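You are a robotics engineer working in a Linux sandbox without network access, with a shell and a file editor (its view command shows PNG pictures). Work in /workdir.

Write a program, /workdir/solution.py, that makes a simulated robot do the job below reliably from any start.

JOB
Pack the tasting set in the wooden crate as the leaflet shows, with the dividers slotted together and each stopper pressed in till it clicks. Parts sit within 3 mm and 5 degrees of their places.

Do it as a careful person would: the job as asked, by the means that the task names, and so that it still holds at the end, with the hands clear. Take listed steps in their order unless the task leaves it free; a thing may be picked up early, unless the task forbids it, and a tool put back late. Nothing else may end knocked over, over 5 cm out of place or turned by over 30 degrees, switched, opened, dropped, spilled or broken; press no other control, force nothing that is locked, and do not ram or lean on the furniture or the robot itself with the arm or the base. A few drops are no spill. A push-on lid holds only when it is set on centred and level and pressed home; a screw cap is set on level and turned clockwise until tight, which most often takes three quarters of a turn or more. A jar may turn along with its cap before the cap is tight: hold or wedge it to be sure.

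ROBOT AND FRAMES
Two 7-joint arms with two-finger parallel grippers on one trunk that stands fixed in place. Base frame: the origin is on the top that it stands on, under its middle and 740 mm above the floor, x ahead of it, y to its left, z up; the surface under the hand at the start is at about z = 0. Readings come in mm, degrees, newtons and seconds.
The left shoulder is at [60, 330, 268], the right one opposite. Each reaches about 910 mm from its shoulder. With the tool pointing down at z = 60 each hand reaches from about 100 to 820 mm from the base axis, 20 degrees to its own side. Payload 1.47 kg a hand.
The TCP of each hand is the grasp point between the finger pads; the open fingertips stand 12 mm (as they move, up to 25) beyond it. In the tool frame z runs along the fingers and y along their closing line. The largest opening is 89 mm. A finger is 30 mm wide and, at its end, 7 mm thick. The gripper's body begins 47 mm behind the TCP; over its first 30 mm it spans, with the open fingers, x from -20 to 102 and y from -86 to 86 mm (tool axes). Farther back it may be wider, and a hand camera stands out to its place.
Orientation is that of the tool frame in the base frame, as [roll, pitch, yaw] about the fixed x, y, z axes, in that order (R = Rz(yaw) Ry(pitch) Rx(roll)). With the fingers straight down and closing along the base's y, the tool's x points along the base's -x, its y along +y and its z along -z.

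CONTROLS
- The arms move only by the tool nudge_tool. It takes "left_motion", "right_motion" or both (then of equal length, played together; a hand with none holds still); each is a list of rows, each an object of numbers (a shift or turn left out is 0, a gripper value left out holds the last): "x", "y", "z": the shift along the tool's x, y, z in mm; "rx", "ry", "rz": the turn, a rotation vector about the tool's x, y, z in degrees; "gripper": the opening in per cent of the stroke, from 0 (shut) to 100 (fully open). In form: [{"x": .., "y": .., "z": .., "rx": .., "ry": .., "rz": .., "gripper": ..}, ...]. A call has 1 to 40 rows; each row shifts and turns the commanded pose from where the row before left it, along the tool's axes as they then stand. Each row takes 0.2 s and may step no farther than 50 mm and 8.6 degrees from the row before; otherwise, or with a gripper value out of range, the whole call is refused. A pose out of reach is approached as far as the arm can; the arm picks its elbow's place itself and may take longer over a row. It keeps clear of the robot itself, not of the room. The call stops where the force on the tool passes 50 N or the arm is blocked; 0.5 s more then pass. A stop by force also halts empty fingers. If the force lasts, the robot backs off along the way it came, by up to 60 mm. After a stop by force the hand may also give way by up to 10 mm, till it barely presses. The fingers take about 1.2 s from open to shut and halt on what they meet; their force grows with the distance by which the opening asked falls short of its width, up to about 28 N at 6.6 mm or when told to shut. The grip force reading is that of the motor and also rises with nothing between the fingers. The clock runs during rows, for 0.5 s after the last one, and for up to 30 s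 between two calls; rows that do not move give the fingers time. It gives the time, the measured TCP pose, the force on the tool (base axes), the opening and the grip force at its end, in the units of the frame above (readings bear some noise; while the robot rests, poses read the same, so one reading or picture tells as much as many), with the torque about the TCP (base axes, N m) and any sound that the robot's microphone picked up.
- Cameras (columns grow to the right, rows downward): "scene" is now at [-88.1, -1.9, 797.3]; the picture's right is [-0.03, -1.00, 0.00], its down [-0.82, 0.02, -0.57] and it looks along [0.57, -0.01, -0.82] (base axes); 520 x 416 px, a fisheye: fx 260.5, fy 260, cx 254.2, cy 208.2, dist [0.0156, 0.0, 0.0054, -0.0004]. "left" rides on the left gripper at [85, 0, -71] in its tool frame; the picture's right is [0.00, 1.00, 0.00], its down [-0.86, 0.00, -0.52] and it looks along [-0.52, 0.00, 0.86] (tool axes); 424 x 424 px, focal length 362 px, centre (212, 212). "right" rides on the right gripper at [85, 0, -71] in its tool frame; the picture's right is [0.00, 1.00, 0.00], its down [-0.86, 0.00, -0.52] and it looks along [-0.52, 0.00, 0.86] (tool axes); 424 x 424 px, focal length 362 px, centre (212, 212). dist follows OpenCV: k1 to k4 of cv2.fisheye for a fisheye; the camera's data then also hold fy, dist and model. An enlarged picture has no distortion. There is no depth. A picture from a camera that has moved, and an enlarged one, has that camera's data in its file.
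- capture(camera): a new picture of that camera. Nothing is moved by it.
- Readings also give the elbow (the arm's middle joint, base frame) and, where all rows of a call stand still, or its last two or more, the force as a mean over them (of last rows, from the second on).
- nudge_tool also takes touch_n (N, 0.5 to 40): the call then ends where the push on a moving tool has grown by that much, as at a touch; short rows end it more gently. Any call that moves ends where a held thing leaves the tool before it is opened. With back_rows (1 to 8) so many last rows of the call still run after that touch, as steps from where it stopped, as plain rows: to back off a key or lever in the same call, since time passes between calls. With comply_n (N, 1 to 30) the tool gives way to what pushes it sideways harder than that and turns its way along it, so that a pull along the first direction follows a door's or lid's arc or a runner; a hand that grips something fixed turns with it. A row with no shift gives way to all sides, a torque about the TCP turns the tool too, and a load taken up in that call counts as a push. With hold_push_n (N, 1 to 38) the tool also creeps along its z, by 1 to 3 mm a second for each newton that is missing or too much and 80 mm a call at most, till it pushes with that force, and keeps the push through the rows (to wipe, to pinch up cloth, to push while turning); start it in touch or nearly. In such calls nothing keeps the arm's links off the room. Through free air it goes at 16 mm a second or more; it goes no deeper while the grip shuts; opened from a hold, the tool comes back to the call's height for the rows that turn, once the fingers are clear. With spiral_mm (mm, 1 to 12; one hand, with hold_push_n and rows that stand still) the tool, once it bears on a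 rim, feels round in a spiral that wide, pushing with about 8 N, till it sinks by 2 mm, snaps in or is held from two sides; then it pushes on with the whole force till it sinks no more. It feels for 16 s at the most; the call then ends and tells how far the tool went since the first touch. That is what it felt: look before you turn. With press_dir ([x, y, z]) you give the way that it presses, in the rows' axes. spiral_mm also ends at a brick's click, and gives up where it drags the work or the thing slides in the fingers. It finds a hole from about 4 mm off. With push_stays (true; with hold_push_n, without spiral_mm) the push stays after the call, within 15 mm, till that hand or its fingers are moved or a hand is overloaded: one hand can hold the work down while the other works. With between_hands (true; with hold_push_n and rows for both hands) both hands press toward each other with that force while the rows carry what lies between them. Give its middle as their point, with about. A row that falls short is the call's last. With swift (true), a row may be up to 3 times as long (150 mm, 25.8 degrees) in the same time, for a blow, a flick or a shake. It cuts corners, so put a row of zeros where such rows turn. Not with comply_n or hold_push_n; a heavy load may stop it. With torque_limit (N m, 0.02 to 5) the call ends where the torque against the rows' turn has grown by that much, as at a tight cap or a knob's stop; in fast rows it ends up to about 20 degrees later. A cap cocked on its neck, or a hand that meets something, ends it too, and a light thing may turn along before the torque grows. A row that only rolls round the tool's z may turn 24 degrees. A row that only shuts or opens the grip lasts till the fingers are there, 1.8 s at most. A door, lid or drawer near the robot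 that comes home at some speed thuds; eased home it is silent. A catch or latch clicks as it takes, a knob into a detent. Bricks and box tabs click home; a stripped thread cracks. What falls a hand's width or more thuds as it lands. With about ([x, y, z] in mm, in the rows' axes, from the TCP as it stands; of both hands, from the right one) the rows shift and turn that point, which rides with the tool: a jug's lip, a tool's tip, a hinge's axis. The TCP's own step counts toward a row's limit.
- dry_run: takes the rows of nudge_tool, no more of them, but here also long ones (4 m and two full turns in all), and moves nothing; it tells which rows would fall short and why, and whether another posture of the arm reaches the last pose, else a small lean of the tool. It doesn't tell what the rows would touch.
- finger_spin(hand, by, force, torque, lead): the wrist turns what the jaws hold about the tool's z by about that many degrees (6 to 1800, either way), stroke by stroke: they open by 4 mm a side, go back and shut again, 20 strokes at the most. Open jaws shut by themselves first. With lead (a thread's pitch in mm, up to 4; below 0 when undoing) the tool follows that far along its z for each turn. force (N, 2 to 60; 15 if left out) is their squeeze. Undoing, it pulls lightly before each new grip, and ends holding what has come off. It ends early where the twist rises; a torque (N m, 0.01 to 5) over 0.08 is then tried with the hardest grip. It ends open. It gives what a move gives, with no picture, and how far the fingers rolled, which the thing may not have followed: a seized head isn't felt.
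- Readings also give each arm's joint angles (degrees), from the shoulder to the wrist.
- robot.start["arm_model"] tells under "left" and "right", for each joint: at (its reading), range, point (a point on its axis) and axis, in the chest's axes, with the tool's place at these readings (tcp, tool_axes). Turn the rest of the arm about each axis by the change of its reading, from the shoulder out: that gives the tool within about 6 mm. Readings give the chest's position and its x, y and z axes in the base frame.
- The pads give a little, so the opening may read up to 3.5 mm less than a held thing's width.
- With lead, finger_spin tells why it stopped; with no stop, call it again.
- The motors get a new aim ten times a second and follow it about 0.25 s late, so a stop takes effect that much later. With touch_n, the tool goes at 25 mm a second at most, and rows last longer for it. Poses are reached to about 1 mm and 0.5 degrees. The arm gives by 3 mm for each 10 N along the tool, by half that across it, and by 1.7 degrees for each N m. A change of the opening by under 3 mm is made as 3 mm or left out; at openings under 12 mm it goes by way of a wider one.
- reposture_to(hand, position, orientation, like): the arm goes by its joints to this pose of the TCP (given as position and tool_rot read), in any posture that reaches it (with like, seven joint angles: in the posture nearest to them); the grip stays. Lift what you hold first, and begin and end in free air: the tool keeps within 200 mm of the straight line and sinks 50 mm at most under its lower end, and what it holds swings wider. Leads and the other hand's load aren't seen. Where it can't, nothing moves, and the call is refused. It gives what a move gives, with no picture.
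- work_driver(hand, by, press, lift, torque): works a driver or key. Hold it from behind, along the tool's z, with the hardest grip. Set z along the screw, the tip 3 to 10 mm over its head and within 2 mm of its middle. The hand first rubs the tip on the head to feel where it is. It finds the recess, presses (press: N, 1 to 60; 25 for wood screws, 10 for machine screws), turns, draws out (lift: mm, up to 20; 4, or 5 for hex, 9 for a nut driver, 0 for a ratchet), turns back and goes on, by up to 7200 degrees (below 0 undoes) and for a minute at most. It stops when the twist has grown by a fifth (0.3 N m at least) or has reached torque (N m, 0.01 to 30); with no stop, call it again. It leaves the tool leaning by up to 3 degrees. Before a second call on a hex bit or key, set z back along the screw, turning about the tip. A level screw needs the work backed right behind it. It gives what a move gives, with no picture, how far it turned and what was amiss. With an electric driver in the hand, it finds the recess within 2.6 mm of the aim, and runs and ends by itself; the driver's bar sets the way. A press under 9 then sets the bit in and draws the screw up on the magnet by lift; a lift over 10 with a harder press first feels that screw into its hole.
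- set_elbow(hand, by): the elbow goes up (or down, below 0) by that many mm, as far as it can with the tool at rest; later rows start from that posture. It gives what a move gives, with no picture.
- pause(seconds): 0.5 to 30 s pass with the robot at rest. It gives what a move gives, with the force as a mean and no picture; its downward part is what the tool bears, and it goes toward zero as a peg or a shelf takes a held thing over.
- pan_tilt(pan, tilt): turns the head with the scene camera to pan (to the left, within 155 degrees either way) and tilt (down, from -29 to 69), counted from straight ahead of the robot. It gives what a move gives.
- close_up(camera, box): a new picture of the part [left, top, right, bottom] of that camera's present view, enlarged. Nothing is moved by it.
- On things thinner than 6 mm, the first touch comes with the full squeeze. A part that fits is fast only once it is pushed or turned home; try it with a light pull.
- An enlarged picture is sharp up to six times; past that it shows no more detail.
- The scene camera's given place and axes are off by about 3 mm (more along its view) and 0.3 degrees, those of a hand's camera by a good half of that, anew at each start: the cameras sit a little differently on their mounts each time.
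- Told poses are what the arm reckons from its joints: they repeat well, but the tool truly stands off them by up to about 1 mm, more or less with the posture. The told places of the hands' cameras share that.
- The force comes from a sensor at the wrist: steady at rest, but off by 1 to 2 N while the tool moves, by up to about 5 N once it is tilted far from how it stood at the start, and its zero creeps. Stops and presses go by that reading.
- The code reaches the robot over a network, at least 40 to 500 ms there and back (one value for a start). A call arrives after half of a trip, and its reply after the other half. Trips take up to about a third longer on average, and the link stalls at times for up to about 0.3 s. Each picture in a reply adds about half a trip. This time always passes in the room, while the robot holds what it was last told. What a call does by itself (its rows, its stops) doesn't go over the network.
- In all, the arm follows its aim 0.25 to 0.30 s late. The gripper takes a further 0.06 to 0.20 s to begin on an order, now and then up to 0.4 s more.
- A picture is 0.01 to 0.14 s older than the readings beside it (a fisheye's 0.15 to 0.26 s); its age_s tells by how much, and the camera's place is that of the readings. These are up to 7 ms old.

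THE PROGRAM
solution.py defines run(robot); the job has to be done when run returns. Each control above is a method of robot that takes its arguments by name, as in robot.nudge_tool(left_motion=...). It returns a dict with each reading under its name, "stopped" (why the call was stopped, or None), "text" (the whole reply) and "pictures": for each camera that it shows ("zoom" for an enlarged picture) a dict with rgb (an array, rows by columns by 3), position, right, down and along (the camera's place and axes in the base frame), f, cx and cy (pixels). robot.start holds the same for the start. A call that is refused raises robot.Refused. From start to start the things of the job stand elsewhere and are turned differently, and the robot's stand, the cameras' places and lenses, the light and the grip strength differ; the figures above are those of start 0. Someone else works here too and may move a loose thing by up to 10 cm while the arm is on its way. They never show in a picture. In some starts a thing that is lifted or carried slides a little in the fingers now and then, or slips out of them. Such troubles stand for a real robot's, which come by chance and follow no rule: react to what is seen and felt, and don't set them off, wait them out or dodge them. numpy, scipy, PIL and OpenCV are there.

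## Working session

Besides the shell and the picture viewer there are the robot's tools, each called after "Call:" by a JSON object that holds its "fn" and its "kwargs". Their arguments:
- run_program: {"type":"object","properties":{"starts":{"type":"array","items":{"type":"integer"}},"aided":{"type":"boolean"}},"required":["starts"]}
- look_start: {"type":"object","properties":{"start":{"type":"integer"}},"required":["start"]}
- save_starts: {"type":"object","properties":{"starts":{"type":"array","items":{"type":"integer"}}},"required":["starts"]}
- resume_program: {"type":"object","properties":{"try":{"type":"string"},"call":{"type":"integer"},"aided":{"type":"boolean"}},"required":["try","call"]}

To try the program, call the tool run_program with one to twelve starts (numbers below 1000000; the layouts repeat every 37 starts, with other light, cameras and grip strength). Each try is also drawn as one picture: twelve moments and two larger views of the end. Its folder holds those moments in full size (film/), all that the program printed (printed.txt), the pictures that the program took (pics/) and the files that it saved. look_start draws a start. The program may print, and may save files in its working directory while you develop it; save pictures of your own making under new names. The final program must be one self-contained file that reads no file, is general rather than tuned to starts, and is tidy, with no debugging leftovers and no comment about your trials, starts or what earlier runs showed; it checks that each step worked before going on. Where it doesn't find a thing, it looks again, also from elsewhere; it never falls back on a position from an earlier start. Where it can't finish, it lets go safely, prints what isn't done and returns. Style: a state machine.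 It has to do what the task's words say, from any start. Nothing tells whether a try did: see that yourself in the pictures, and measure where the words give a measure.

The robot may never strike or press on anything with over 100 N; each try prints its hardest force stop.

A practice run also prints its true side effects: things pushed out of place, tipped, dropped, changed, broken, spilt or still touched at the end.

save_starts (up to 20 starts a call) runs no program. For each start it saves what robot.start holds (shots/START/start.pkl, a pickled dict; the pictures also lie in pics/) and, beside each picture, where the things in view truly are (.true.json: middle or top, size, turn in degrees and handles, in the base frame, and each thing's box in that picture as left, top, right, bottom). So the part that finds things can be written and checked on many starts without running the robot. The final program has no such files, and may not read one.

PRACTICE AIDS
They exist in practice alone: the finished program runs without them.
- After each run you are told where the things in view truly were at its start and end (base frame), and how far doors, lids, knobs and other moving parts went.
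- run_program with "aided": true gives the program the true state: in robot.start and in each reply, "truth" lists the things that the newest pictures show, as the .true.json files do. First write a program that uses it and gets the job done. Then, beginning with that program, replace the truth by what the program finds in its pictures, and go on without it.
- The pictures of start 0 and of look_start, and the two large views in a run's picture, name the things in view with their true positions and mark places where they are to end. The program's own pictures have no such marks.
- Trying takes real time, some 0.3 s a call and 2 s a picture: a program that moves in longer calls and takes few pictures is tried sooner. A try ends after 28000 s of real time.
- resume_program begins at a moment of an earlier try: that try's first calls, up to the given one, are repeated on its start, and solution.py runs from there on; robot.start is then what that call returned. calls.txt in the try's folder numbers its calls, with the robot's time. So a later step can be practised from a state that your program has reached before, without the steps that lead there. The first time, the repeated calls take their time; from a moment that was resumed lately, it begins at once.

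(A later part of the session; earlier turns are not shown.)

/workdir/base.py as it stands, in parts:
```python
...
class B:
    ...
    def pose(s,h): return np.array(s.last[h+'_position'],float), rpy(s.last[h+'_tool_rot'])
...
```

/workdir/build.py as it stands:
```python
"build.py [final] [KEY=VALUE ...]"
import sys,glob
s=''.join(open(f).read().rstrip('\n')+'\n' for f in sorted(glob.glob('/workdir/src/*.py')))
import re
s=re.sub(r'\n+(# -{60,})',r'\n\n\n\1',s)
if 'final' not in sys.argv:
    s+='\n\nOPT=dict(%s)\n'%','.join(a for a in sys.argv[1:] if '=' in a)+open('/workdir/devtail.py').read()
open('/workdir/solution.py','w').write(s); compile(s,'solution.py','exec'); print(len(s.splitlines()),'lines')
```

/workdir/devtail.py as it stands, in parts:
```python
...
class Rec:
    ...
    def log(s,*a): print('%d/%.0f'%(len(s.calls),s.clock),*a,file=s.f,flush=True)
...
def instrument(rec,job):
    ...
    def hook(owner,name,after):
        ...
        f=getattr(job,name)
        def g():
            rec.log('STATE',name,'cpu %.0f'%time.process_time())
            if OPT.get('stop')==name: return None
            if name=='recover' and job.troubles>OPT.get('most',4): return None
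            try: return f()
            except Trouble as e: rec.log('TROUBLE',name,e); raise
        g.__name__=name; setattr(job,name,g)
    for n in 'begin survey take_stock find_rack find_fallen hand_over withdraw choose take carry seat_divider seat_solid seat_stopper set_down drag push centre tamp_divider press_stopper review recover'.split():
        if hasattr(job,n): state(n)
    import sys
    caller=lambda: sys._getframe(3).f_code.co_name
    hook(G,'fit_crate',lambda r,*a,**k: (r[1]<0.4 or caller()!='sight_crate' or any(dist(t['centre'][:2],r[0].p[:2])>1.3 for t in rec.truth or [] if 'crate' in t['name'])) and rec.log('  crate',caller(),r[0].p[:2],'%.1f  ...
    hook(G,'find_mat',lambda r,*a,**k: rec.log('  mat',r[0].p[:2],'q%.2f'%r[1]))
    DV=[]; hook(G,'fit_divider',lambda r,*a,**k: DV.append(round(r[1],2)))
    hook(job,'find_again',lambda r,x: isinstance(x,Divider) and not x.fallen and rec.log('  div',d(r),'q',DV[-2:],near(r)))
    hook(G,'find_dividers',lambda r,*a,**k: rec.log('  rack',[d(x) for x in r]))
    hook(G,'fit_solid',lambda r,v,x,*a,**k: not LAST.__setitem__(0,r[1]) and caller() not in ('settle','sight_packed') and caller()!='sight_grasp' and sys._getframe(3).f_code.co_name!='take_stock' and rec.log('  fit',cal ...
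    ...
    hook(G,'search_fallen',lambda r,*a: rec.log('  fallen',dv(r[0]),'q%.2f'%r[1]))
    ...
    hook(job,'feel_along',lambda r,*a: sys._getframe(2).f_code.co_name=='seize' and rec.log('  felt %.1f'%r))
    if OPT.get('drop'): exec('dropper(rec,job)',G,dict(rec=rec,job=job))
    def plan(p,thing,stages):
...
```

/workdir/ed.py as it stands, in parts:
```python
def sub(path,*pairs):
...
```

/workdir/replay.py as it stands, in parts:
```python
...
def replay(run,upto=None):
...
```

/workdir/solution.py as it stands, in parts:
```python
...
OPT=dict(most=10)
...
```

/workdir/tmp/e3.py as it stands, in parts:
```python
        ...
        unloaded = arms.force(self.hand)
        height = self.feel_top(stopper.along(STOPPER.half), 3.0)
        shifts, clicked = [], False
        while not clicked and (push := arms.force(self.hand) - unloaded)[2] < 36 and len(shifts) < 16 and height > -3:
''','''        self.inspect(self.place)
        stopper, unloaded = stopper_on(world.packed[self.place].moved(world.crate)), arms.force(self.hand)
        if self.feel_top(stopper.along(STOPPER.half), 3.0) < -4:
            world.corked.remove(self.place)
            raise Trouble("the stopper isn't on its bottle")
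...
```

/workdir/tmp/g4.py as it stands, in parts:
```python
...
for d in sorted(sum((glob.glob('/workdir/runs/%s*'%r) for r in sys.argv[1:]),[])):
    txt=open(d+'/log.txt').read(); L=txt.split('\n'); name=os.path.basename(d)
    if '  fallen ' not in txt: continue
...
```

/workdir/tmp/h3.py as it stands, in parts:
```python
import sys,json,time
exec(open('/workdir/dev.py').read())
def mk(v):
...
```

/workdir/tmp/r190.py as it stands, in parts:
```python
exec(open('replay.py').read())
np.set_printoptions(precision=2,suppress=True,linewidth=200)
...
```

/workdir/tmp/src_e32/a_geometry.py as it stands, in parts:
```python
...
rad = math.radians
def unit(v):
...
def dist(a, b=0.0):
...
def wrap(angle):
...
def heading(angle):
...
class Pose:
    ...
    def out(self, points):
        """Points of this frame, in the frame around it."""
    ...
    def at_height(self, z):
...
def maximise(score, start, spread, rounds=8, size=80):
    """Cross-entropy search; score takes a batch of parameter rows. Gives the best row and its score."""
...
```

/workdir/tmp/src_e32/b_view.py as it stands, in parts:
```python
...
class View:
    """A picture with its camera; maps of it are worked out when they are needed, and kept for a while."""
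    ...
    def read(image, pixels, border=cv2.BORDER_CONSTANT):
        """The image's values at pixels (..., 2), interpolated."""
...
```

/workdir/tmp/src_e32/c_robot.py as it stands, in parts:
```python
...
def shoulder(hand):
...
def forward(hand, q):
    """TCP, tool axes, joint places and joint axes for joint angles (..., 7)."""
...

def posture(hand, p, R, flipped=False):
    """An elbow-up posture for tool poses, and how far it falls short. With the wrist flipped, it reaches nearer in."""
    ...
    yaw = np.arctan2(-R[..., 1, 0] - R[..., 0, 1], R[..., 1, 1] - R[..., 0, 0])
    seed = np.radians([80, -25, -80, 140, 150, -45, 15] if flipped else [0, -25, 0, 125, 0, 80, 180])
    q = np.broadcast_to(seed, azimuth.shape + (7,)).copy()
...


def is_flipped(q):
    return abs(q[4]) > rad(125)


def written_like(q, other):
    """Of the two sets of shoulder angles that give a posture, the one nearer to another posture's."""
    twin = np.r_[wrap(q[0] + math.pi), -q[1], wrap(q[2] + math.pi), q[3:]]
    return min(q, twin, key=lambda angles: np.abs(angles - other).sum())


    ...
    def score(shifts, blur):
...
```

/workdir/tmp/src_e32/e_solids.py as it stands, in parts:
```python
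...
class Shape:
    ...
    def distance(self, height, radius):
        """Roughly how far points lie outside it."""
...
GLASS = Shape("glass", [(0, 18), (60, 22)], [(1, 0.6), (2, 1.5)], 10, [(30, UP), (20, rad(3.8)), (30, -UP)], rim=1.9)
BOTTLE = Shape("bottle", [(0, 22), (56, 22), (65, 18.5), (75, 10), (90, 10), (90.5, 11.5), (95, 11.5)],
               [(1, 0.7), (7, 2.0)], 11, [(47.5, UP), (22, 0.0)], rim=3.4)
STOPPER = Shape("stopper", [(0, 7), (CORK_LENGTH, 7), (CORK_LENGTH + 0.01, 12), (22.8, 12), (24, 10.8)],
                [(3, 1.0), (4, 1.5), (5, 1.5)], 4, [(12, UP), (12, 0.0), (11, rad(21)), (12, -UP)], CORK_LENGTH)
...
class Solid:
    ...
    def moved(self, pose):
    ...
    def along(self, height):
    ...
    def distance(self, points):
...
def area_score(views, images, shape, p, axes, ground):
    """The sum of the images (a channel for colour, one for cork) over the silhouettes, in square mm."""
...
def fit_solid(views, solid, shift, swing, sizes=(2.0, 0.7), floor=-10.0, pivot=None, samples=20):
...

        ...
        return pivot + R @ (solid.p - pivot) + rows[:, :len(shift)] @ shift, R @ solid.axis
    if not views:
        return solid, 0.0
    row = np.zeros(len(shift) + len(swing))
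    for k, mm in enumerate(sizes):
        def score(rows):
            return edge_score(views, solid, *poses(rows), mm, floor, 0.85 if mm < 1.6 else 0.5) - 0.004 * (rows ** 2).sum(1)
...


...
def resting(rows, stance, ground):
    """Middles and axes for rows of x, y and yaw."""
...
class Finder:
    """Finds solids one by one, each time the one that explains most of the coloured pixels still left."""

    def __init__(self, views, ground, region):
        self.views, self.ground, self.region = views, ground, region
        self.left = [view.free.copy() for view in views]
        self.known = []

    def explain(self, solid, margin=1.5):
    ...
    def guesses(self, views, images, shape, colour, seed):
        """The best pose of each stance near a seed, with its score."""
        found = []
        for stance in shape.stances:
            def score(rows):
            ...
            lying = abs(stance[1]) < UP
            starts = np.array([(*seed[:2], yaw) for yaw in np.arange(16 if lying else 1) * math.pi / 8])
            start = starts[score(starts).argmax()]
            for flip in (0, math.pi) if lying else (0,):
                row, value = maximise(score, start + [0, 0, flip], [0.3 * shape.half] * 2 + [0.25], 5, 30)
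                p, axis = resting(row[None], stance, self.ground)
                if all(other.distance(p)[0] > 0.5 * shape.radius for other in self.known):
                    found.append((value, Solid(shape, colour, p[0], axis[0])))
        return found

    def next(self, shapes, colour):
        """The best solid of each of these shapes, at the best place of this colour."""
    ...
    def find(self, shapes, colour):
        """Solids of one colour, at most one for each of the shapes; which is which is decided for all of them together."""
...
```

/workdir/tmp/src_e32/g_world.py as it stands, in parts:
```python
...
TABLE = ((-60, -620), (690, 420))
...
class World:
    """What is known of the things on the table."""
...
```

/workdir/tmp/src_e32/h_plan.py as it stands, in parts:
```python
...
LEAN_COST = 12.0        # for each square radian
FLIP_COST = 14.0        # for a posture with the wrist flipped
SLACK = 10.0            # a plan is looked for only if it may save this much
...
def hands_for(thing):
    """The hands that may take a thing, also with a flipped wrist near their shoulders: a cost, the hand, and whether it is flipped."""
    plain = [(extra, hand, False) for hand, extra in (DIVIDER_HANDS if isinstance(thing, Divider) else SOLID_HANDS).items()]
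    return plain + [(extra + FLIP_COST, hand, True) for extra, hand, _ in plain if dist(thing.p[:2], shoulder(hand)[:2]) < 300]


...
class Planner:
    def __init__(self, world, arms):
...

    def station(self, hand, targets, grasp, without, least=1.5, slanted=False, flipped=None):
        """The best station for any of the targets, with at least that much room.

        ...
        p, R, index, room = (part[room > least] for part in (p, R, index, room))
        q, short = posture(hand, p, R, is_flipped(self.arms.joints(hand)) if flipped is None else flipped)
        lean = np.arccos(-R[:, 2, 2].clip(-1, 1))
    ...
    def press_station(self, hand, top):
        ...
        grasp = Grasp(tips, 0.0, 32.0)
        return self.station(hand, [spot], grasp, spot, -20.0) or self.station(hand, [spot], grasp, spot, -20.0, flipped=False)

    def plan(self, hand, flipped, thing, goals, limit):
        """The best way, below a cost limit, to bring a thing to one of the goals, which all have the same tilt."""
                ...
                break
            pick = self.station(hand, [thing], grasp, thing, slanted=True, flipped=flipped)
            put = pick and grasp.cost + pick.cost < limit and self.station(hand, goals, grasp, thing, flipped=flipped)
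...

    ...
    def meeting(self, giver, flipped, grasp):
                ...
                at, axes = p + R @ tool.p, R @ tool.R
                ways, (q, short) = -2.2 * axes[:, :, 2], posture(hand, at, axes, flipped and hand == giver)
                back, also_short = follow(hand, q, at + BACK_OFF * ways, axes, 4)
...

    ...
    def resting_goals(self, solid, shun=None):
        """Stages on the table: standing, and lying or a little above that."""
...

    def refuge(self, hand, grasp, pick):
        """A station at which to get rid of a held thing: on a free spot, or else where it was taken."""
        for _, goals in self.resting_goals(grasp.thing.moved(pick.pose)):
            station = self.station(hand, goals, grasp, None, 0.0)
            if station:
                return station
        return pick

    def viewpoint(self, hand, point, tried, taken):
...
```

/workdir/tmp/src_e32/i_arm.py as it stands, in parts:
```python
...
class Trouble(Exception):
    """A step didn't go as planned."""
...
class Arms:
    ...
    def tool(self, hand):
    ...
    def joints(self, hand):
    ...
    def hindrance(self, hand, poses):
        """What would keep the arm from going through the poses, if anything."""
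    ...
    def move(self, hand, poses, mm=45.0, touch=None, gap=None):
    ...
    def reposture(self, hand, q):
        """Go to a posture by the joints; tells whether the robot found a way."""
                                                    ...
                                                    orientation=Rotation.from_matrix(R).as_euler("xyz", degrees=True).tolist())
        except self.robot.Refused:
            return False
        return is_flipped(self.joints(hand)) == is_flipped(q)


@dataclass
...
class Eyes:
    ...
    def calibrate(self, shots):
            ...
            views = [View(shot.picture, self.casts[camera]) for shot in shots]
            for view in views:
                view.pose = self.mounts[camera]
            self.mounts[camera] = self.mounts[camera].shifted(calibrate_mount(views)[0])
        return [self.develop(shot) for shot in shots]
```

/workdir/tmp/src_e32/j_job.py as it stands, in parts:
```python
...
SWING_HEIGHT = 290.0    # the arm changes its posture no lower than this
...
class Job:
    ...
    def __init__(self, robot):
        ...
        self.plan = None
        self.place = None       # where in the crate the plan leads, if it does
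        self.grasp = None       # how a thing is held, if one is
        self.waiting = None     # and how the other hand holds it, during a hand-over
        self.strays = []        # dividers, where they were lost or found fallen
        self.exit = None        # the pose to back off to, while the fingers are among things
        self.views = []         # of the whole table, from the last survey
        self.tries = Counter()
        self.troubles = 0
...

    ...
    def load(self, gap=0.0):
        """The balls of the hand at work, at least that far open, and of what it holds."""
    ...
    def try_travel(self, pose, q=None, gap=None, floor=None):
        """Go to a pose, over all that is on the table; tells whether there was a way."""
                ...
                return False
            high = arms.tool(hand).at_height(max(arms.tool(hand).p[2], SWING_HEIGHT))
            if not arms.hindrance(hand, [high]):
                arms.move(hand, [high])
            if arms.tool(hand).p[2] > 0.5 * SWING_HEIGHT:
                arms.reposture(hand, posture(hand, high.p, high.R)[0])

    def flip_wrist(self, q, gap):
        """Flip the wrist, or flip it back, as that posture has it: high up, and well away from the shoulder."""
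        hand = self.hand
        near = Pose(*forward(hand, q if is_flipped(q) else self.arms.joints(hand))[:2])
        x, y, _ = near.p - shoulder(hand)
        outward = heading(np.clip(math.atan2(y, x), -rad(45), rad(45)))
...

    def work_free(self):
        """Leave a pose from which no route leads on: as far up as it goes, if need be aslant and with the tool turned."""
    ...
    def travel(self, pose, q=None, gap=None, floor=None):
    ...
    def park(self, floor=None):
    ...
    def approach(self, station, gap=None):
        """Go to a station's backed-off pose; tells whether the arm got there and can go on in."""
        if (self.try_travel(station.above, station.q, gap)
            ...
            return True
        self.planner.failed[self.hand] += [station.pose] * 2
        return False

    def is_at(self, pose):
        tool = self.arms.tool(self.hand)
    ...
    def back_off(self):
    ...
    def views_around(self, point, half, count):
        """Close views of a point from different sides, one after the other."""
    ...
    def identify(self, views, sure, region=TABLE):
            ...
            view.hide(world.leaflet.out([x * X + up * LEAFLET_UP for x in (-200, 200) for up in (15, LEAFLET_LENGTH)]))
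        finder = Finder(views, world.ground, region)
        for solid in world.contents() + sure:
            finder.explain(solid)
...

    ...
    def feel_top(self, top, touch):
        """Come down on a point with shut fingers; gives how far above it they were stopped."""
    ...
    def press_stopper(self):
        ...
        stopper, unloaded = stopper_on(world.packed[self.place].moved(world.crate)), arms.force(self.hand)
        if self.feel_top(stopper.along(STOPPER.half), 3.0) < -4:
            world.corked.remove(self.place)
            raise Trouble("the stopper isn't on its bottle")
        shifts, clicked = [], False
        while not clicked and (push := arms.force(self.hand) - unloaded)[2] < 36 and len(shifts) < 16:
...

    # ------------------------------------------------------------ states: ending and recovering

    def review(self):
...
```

```bash
cd /workdir; cat ed.py; grep -n "flipped" src/*.py | grep -v "^src/h_plan\|^src/j_job\|^src/i_arm\|^src/c_robot"; cat > tmp/e33.py <<'E'
from ed import sub
import re
sub('c','''def posture(hand, p, R, flipped=False):''','''def posture(hand, p, R, flip=0):''',
'''    seed = np.radians([80, -25, -80, 140, 150, -45, 15] if flipped else [0, -25, 0, 125, 0, 80, 180])''',
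'''    seed = np.radians([80 * flip, -25, -80 * flip, 140, 150 * flip, -45, 15 * flip] if flip else [0, -25, 0, 125, 0, 80, 180])''',
'''def is_flipped(q):
    return abs(q[4]) > rad(125)
''','''def flip_of(q):
    """Which way round the wrist is flipped: 1 or -1, or 0 if it isn't."""
    return int(np.sign(q[4])) if abs(q[4]) > rad(125) and q[5] < 0 else 0
''',
'''    """Of the two sets of shoulder angles that give a posture, the one nearer to another posture's."""
    twin = np.r_[wrap(q[0] + math.pi), -q[1], wrap(q[2] + math.pi), q[3:]]
    return min(q, twin, key=lambda angles: np.abs(angles - other).sum())
''','''    """Of the shoulder angles that give a posture, those from which another posture is nearest by way of the front."""
    forms = [np.r_[wrap(q[0] + q[2]) - roll, lift, roll, q[3:]] for lift, roll in ((q[1], q[2]), (-q[1], wrap(q[2] + math.pi)))]
    return min(forms, key=lambda angles: np.abs(angles - other).sum())
''')
sub('h','''a cost, the hand, and whether it is flipped."""
    plain = [(extra, hand, False)''','''a cost, the hand, and its flip."""
    plain = [(extra, hand, 0)''','''[(extra + FLIP_COST, hand, True)''','''[(extra + FLIP_COST, hand, 1)''',
'''flipped and hand == giver)''','''flipped * (hand == giver))''')
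for f in ('h_plan','i_arm','j_job'):
    s=open('src/%s.py'%f).read().replace('is_flipped(','flip_of(').replace('flipped=False','flip=0').replace('flipped=flipped','flip=flip').replace('flipped=None','flip=None')
    s='\n'.join(l if '"""' in l or l.startswith('FLIP_COST') else re.sub(r'\bflipped\b','flip',l) for l in s.split('\n'))
    open('src/%s.py'%f,'w').write(s)
sub('i','''        except self.robot.Refused:
            return False
''','''        except self.robot.Refused:
            return False
        if self.readings["stopped"]:
            raise Trouble(self.readings["stopped"])
''')
sub('j','''            high = arms.tool(hand).at_height(max(arms.tool(hand).p[2], SWING_HEIGHT))
            if not arms.hindrance(hand, [high]):
                arms.move(hand, [high])
            if arms.tool(hand).p[2] > 0.5 * SWING_HEIGHT:
                arms.reposture(hand, posture(hand, high.p, high.R)[0])
''','''            self.straighten()

    def straighten(self):
        """Rise, and take up the plain posture there, unless that means a wide swing close to the shoulder."""
        hand, arms = self.hand, self.arms
        high = arms.tool(hand).at_height(max(arms.tool(hand).p[2], SWING_HEIGHT))
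        if arms.hindrance(hand, [high]):
            return
        arms.move(hand, [high])
        q, short = posture(hand, high.p, high.R)
        swing = np.abs(q - arms.joints(hand)).max()
        if short < 1 and rad(5) < swing < rad(200 if dist(high.p[:2], shoulder(hand)[:2]) > 280 else 60):
            arms.reposture(hand, q)
''',
'''        hand = self.hand
        near = Pose(*forward(hand, q if flip_of(q) else self.arms.joints(hand))[:2])
''','''        hand, flips = self.hand, (flip_of(self.arms.joints(self.hand)), flip_of(q))
        near = Pose(*forward(hand, q if flip_of(q) else self.arms.joints(hand))[:2])
''',
'''(posture(hand, high.p, high.R, flip_of(q) == after) for after in (False, True))
            if max(short, also_short) < 1 and flip_of(second) == flip_of(q) != flip_of(first):''',
'''(posture(hand, high.p, high.R, flip) for flip in flips)
            if max(short, also_short) < 1 and (flip_of(first), flip_of(second)) == flips:''',
'''        """Go to a station's backed-off pose; tells whether the arm got there and can go on in."""''',
'''        """Go to a station's backed-off pose; tells whether the arm got there and can go on in. If not, it starts afresh."""''',
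'''        self.planner.failed[self.hand] += [station.pose] * 2
        return False
''','''        self.planner.failed[self.hand] += [station.pose] * 2
        self.park()
        return False
''',
'''        for view in views:
            view.pose = world.crate @ view.pose
''','''        if not views:
            raise Trouble("the camera can't be brought to the crate")
        for view in views:
            view.pose = world.crate @ view.pose
''',
'''        self.place = None
        self.plan.put = self.planner.refuge(self.hand, self.grasp, self.plan.pick)
        self.travel(self.plan.put.above, self.plan.put.q)
        return self.set_down
''','''        self.place = None
        for self.plan.put in (self.planner.refuge(self.hand, self.grasp), self.plan.pick):
            if self.plan.put and self.try_travel(self.plan.put.above, self.plan.put.q):
                return self.set_down
        self.work_free()
        raise Trouble(f"the {self.grasp.thing} can't be put down")
''',
'''        if self.feel_top(stopper.along(STOPPER.half), 3.0) < -4:
            world.corked.remove(self.place)
            raise Trouble("the stopper isn't on its bottle")
''','''        height = self.feel_top(stopper.along(STOPPER.half), 3.0)
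        if height > 7:
            return self.find_askew
        if height < -4:
            world.corked.remove(self.place)
            raise Trouble("the stopper isn't on its bottle")
''',
'''    # ------------------------------------------------------------ states: ending and recovering
''','''    def find_askew(self):
        """Find how a stopper lies that is on its bottle but not in the neck, to take it anew."""
        world = self.world
        self.back_off()
        mouth = world.packed[self.place].moved(world.crate).along(BOTTLE.half - 2)
        views = list(self.views_around(mouth + STOPPER.half * Z, 4 * STOPPER.half, 3))
        finder = Finder(views, lambda points, upright=True: np.full(points.shape[:-1], mouth[2]), (mouth[:2] - 25, mouth[:2] + 25))
        world.corked.remove(self.place)
        world.loose += finder.find([STOPPER], "brown")
        return self.choose

    # ------------------------------------------------------------ states: ending and recovering
''',
'''        finder = Finder(views, world.ground, region)
''','''        finder = Finder(views, world.ground, region, [solid for solid in world.loose if solid not in sure])
''')
sub('h','''    def refuge(self, hand, grasp, pick):
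        """A station at which to get rid of a held thing: on a free spot, or else where it was taken."""
        for _, goals in self.resting_goals(grasp.thing.moved(pick.pose)):
            station = self.station(hand, goals, grasp, None, 0.0)
            if station:
                return station
        return pick
''','''    def refuge(self, hand, grasp):
        """A station at which to get rid of a held thing on a free spot, if there is one."""
        stages = self.resting_goals(grasp.thing.moved(self.arms.tool(hand)))
        return next(filter(None, (self.station(hand, goals, grasp, None, 0.0) for _, goals in stages)), None)
''')
sub('e','''    def __init__(self, views, ground, region):
        self.views, self.ground, self.region = views, ground, region
''','''    def __init__(self, views, ground, region, hints=()):
        self.views, self.ground, self.region = views, ground, region
        self.hints = hints      # solids as they were found before
''',
'''        """The best pose of each stance near a seed, with its score."""
        found = []
''','''        """The best pose of each stance near a seed, and the hints there, with their scores."""
        found = [(area_score(views, images, shape, hint.p[None], hint.axis[None], self.ground)[0], hint) for hint in self.hints
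                 if (hint.shape, hint.colour) == (shape, colour) and dist(hint.p[:2], seed[:2]) < shape.half + 4]
''',
'''            starts = np.array([(*seed[:2], yaw) for yaw in np.arange(16 if lying else 1) * math.pi / 8])
            start = starts[score(starts).argmax()]
            for flip in (0, math.pi) if lying else (0,):
                row, value = maximise(score, start + [0, 0, flip], [0.3 * shape.half] * 2 + [0.25], 5, 30)
                p, axis = resting(row[None], stance, self.ground)
                if all(other.distance(p)[0] > 0.5 * shape.radius for other in self.known):
                    found.append((value, Solid(shape, colour, p[0], axis[0])))
        return found
''','''            yaws = np.arange(16 if lying else 1) * math.pi / 8
            middles = seed - lying * (shape.coloured_from + shape.half) / 2 * heading(yaws)
            starts = np.column_stack([middles[:, :2], yaws])
            for start in np.roll(starts, -score(starts).argmax(), axis=0)[::8]:      # the best one, and the other way round
                row, value = maximise(score, start, [0.3 * shape.half] * 2 + [0.25], 5, 30)
                p, axis = resting(row[None], stance, self.ground)
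                found.append((value, Solid(shape, colour, p[0], axis[0])))
        return [option for option in found if all(other.distance(option[1].p[None])[0] > 0.5 * shape.radius for other in self.known)]
''')
E
PYTHONPATH=. python3 tmp/e33.py; grep -n "flip" src/h_plan.py src/i_arm.py | cut -c1-170; sed -i 's/press_stopper review recover/press_stopper find_askew review recover/' devtail.py; python3 build.py most=10; cat dev.py
```

```text
def sub(path,*pairs):
    path='/workdir/src/'+[f for f in __import__('os').listdir('/workdir/src') if f.startswith(path)][0] if '/' not in path and '.' not in path else path
    s=open(path).read()
    for a,b in zip(pairs[::2],pairs[1::2]):
        assert s.count(a)==1,(s.count(a),a)
        s=s.replace(a,b)
    open(path,'w').write(s)
src/h_plan.py:8:FLIP_COST = 14.0        # for a posture with the wrist flipped
src/h_plan.py:130:    """The hands that may take a thing, also with a flipped wrist near their shoulders: a cost, the hand, and its flip."""
src/h_plan.py:159:    def station(self, hand, targets, grasp, without, least=1.5, slanted=False, flip=None):
src/h_plan.py:174:        q, short = posture(hand, p, R, flip_of(self.arms.joints(hand)) if flip is None else flip)
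src/h_plan.py:203:        return self.station(hand, [spot], grasp, spot, -20.0) or self.station(hand, [spot], grasp, spot, -20.0, flip=0)
src/h_plan.py:205:    def plan(self, hand, flip, thing, goals, limit):
src/h_plan.py:217:            pick = self.station(hand, [thing], grasp, thing, slanted=True, flip=flip)
src/h_plan.py:218:            put = pick and grasp.cost + pick.cost < limit and self.station(hand, goals, grasp, thing, flip=flip)
src/h_plan.py:228:            for extra, hand, flip in hands_for(thing):
src/h_plan.py:229:                plan = self.plan(hand, flip, thing, goals, least - later - extra)
src/h_plan.py:244:            if pick := self.station(hand, [solid], grasp, solid, slanted=True, flip=0):
src/h_plan.py:254:    def meeting(self, giver, flip, grasp):
src/h_plan.py:264:                ways, (q, short) = -2.2 * axes[:, :, 2], posture(hand, at, axes, flip * (hand == giver))
src/h_plan.py:278:        for extra, hand, flip in hands_for(divider):
src/h_plan.py:279:            if put := self.station(OTHER[hand], [goal], divider_grasp(divider.length), divider, flip=0):
src/h_plan.py:281:                          if (pick := self.station(hand, [divider], grasp, divider, slanted=True, flip=flip))]
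src/h_plan.py:283:        return next((plan for plan in plans if self.meeting(plan.hand, flip_of(plan.pick.q), plan.grasp)), None)
src/h_plan.py:296:            for (extra, hand, flip), grasp in product(hands_for(divider), grasps):
src/h_plan.py:297:                pick = self.station(hand, [divider], grasp, divider, flip=flip)
src/h_plan.py:348:        if flip_of(q_start) != flip_of(q_goal):
src/h_plan.py:350:        for knots in ([q_goal], [READY[hand], q_goal])[:1 if flip_of(q_goal) else 2]:
src/i_arm.py:121:        return flip_of(self.joints(hand)) == flip_of(q)
2861 lines
import sys,glob,time; sys.path.insert(0,'/workdir')
from tools import *
for _f in sorted(glob.glob(__import__('os').environ.get('SRC','/workdir/src')+'/*.py')): exec(compile(open(_f).read(),_f,'exec'))
np.set_printoptions(precision=1,suppress=True,linewidth=170)
def tool(d,h): return Pose(np.array(d[h+'_position']),Rotation.from_euler('xyz',d[h+'_tool_rot'],degrees=True).as_matrix())
def hide(v,st,own=None): hide_robot(v,{h:np.radians(st[h+'_joint angles']) for h in SIDE},{h:tool(st,h) for h in SIDE},{h:st[h+'_finger_gap'] for h in SIDE},own)
MOUNT=Pose(CAMERA_AT,turn(np.radians([-24.39,-24.39,87.58])))
def dataset(s):
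    r='009_start%d'%s; V={}
    for h,names in (('right','ABCD'),('left','RK')):
        C={n:P(r,n) for n in names}; cast=np.median([colour_cast(c['rgb']) for c in C.values()],0)
        vs=[View(c,cast) for c in C.values()]
        for v in vs: v.pose=MOUNT
        sh,q=calibrate_mount(vs)
        for n,v in zip(names,vs):
            v.pose=tool(C[n]['state'],h)@MOUNT.shifted(sh); hide(v,C[n]['state'],h); V[n]=v
    cast=colour_cast(P(r,'SR')['rgb'])
    for n in ('SL','SR'):
        c=P(r,n); V[n]=View(c,cast); hide(V[n],c['state'])
    return V
def draw(v,pts,col=(255,0,0),im=None,k=2):
    if im is None:
        im=cv2.resize(v.rgb,None,fx=k,fy=k,interpolation=cv2.INTER_CUBIC); fr=cv2.resize(v.free,None,fx=k,fy=k)<.5; im[fr]=im[fr]//2+np.uint8([60,0,60])
    for u in v.project(np.reshape(pts,(-1,3))):
        if abs(u).max()<1e4: cv2.circle(im,tuple((u*k).astype(int)),0 if k<2 else 1,col,-1)
    return im

_DS=None
def cached_dataset(s):
    global _DS
    if _DS is None: _DS=pickle.load(open('/workdir/tmp/ds.pkl','rb'))
    V={}
    for n,d in _DS[s].items():
        v=View(dict(rgb=d['rgb'],position=d['p'],right=d['R'][:,0],down=d['R'][:,1],along=d['R'][:,2],f=d['f'],cx=d['centre'][0],cy=d['centre'][1]),d['cast']); v.free=d['free'].copy(); V[n]=v
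    return V
```

```bash
cd /workdir; cat > tmp/e34.py <<'E'
from ed import sub
sub('j','''        for self.plan.put in (self.planner.refuge(self.hand, self.grasp), self.plan.pick):
            if self.plan.put and self.try_travel(self.plan.put.above, self.plan.put.q):
                return self.set_down
''','''        for station in (self.planner.refuge(self.hand, self.grasp), self.plan.pick):
            if station and self.try_travel(station.above, station.q):
                self.plan.put = station
                return self.set_down
''')
E
PYTHONPATH=. python3 tmp/e34.py
cat > tmp/st.py <<'E'
"dump the views after the first take_stock of recorded runs"
exec(open('replay.py').read())
import re
os.makedirs('tmp/sv2',exist_ok=True)
for d in sorted(glob.glob('runs/03[5789]_*')+glob.glob('runs/040_*'))[int(sys.argv[1])::2]:
    name=os.path.basename(d)
    m=re.search(r'^(\d+)/\d+ STATE find_rack',open(d+'/log.txt').read(),re.M)
    if not m or os.path.exists('tmp/sv2/%s.pkl'%name): continue
    n=int(m.group(1)); job,fake=replay(name,n)
    w=job.world; truth=fake.start.get('truth',[])
    pickle.dump(dict(world={k:(getattr(w,k).p,getattr(w,k).R) for k in ('mat','crate','stand','leaflet')},
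        loose=[(s.shape.name,s.colour,s.p,s.axis,s.fit) for s in w.loose],truth=truth,
        views=[dict(rgb=v.rgb,p=v.pose.p,R=v.pose.R,f=v.f,centre=v.centre,cast=v.cast,free=v.free>0.5) for v in job.views]),open('tmp/sv2/%s.pkl'%name,'wb'))
    print(name,len(job.views),fake.i==n,flush=True)
E
grep -n "self.cast\|self.centre\|self.rgb" src/b_view.py | head -5; df -h /workdir | tail -1
(SRC=/workdir/tmp/src_e32 python3 tmp/st.py 0 > tmp/st0.txt 2>&1 & SRC=/workdir/tmp/src_e32 python3 tmp/st.py 1 > tmp/st1.txt 2>&1; wait); cat tmp/st0.txt tmp/st1.txt | grep -v "^stopped\|^Trouble" | tr '\n' ';'
```

```text
35:        self.rgb, self.cast = picture["rgb"], np.float32(cast)
38:        self.f, self.centre = picture["f"], np.array([picture["cx"], picture["cy"]], float)
40:        self.free = np.ones(self.rgb.shape[:2], np.float32)    # 0 where the robot hides the view
45:            return self.centre + self.f * q[..., :2] / np.maximum(q[..., 2:], 1.0)
49:        return self.centre + self.f * angle * q[..., :2] / np.maximum(r, 1e-9)
/dev/vda        252G  9.5G   72G  12% /
035_start101 17 True;035_start103 17 True;035_start105 17 True;035_start109 17 True;037_start112 20 True;037_start118 8 False;037_start126 17 True;037_start142 17 True;038_start165 17 True;038_start167 17 True;038_start170 8 False;038_start172 17 True;039_start174 17 True;039_start177 17 True;039_start180 8 False;039_start184 17 True;040_start185 17 True;040_start188 17 True;040_start190 17 True;040_start195 17 True;035_start102 17 True;035_start104 17 True;035_start107 17 True;035_start95 17 True;037_start117 20 True;037_start119 17 True;037_start138 17 True;037_start146 17 True;038_start166 17 True;038_start168 26 True;038_start171 17 True;038_start173 8 False;039_start176 17 True;039_start179 17 True;039_start182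 20 True;039_start210 20 True;040_start187 16 True;040_start189 17 True;040_start194 17 True;040_start196 20 True;
```

```bash
cd /workdir; cat > tmp/st2.py <<'E'
import sys
exec(open('/workdir/dev.py').read())
def mk(v):
    x=View(dict(rgb=v['rgb'],position=v['p'],right=v['R'][:,0],down=v['R'][:,1],along=v['R'][:,2],f=v['f'],cx=v['centre'][0],cy=v['centre'][1]),v['cast']); x.free=v['free'].astype(np.float32); return x
SH={s.name:s for s in (GLASS,BOTTLE,STOPPER)}; out={}; t0=time.process_time()
for f in sorted(glob.glob('/workdir/tmp/sv2/*.pkl')):
    d=pickle.load(open(f,'rb'))
    if len(d['views'])<12: continue
    w=World()
    for k,v in d['world'].items(): setattr(w,k,Pose(*v))
    views=[mk(v) for v in d['views']]; L=[Solid(SH[a],b,c,e,g) for a,b,c,e,g in d['loose']]; res=[]
    for off in (0,1.3):
        F=Finder(views,w.ground,(np.array(TABLE[0])+off,np.array(TABLE[1])+off))
        for s in L:
            if s.shape is not STOPPER: F.explain(s)
        res.append([(s.p,s.axis,s.fit) for s in F.find([STOPPER]*3,'brown')])
    out[f[17:-4]]=res
pickle.dump(out,open('/workdir/tmp/st2_%s.pkl'%sys.argv[1],'wb')); print('cpu',time.process_time()-t0)
E
cat > tmp/st3.py <<'E'
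import pickle,sys,numpy as np
np.set_printoptions(precision=2,suppress=True,linewidth=200)
R={k:pickle.load(open('/workdir/tmp/st2_%s.pkl'%k,'rb')) for k in sys.argv[1:]}; bad={k:0 for k in R}; n=0
for name in R[sys.argv[1]]:
    allf=[(k,i,s) for k in R for i,r in enumerate(R[k][name]) for s in r]; allf.sort(key=lambda x:-x[2][2]); best=[]
    for k,i,s in allf:
        if all(np.linalg.norm(s[0]-b[0])>20 for b in best): best.append(s)
    for b in best:
        n+=1
        if b[2]<0.42: print(name,'best low',b)
        for k in R:
            for r in R[k][name]:
                s=min(r,key=lambda s:np.linalg.norm(s[0]-b[0])); e=np.linalg.norm(s[0]-b[0]); a=np.degrees(np.arccos(np.clip(s[1]@b[1],-1,1)))
                if e>3 or a>12: bad[k]+=1; print(name,k,'off %.1f %.0fdeg q %.2f vs %.2f'%(e,a,s[2],b[2]),b[0],b[1],s[1])
print(n,bad)
E
(SRC=/workdir/tmp/src_e32 python3 tmp/st2.py old & python3 tmp/st2.py new; wait); python3 tmp/st3.py old new
```

```text
cpu 400.19401931000004
cpu 417.31326196900005
040_start190 old off 6.5 67deg q 0.35 vs 0.50 [220.48  36.51  19.33] [-0.02 -0.91  0.42] [0.07 0.03 1.  ]
108 {'old': 1, 'new': 0}
```

```bash
cd /workdir; python3 - <<'E'
s=open('devtail.py').read()
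s=s.replace("    if OPT.get('drop'):","""    def askew(r):
        for i,x in enumerate(job.world.loose):
            if x.shape is STOPPER and dist(x.p,[220.5,36.5,19.3])<6 and not job.world.seated: job.world.loose[i]=replace(x,p=np.array([220,31.4,15.3]),axis=unit(np.array([.07,.03,1]))); rec.log('FAKED')
    if OPT.get('askew'): hook(job,'take_stock',askew)
    if OPT.get('drop'):""")
open('devtail.py','w').write(s)
E
python3 build.py most=10 askew=1
```

```text
2866 lines
```

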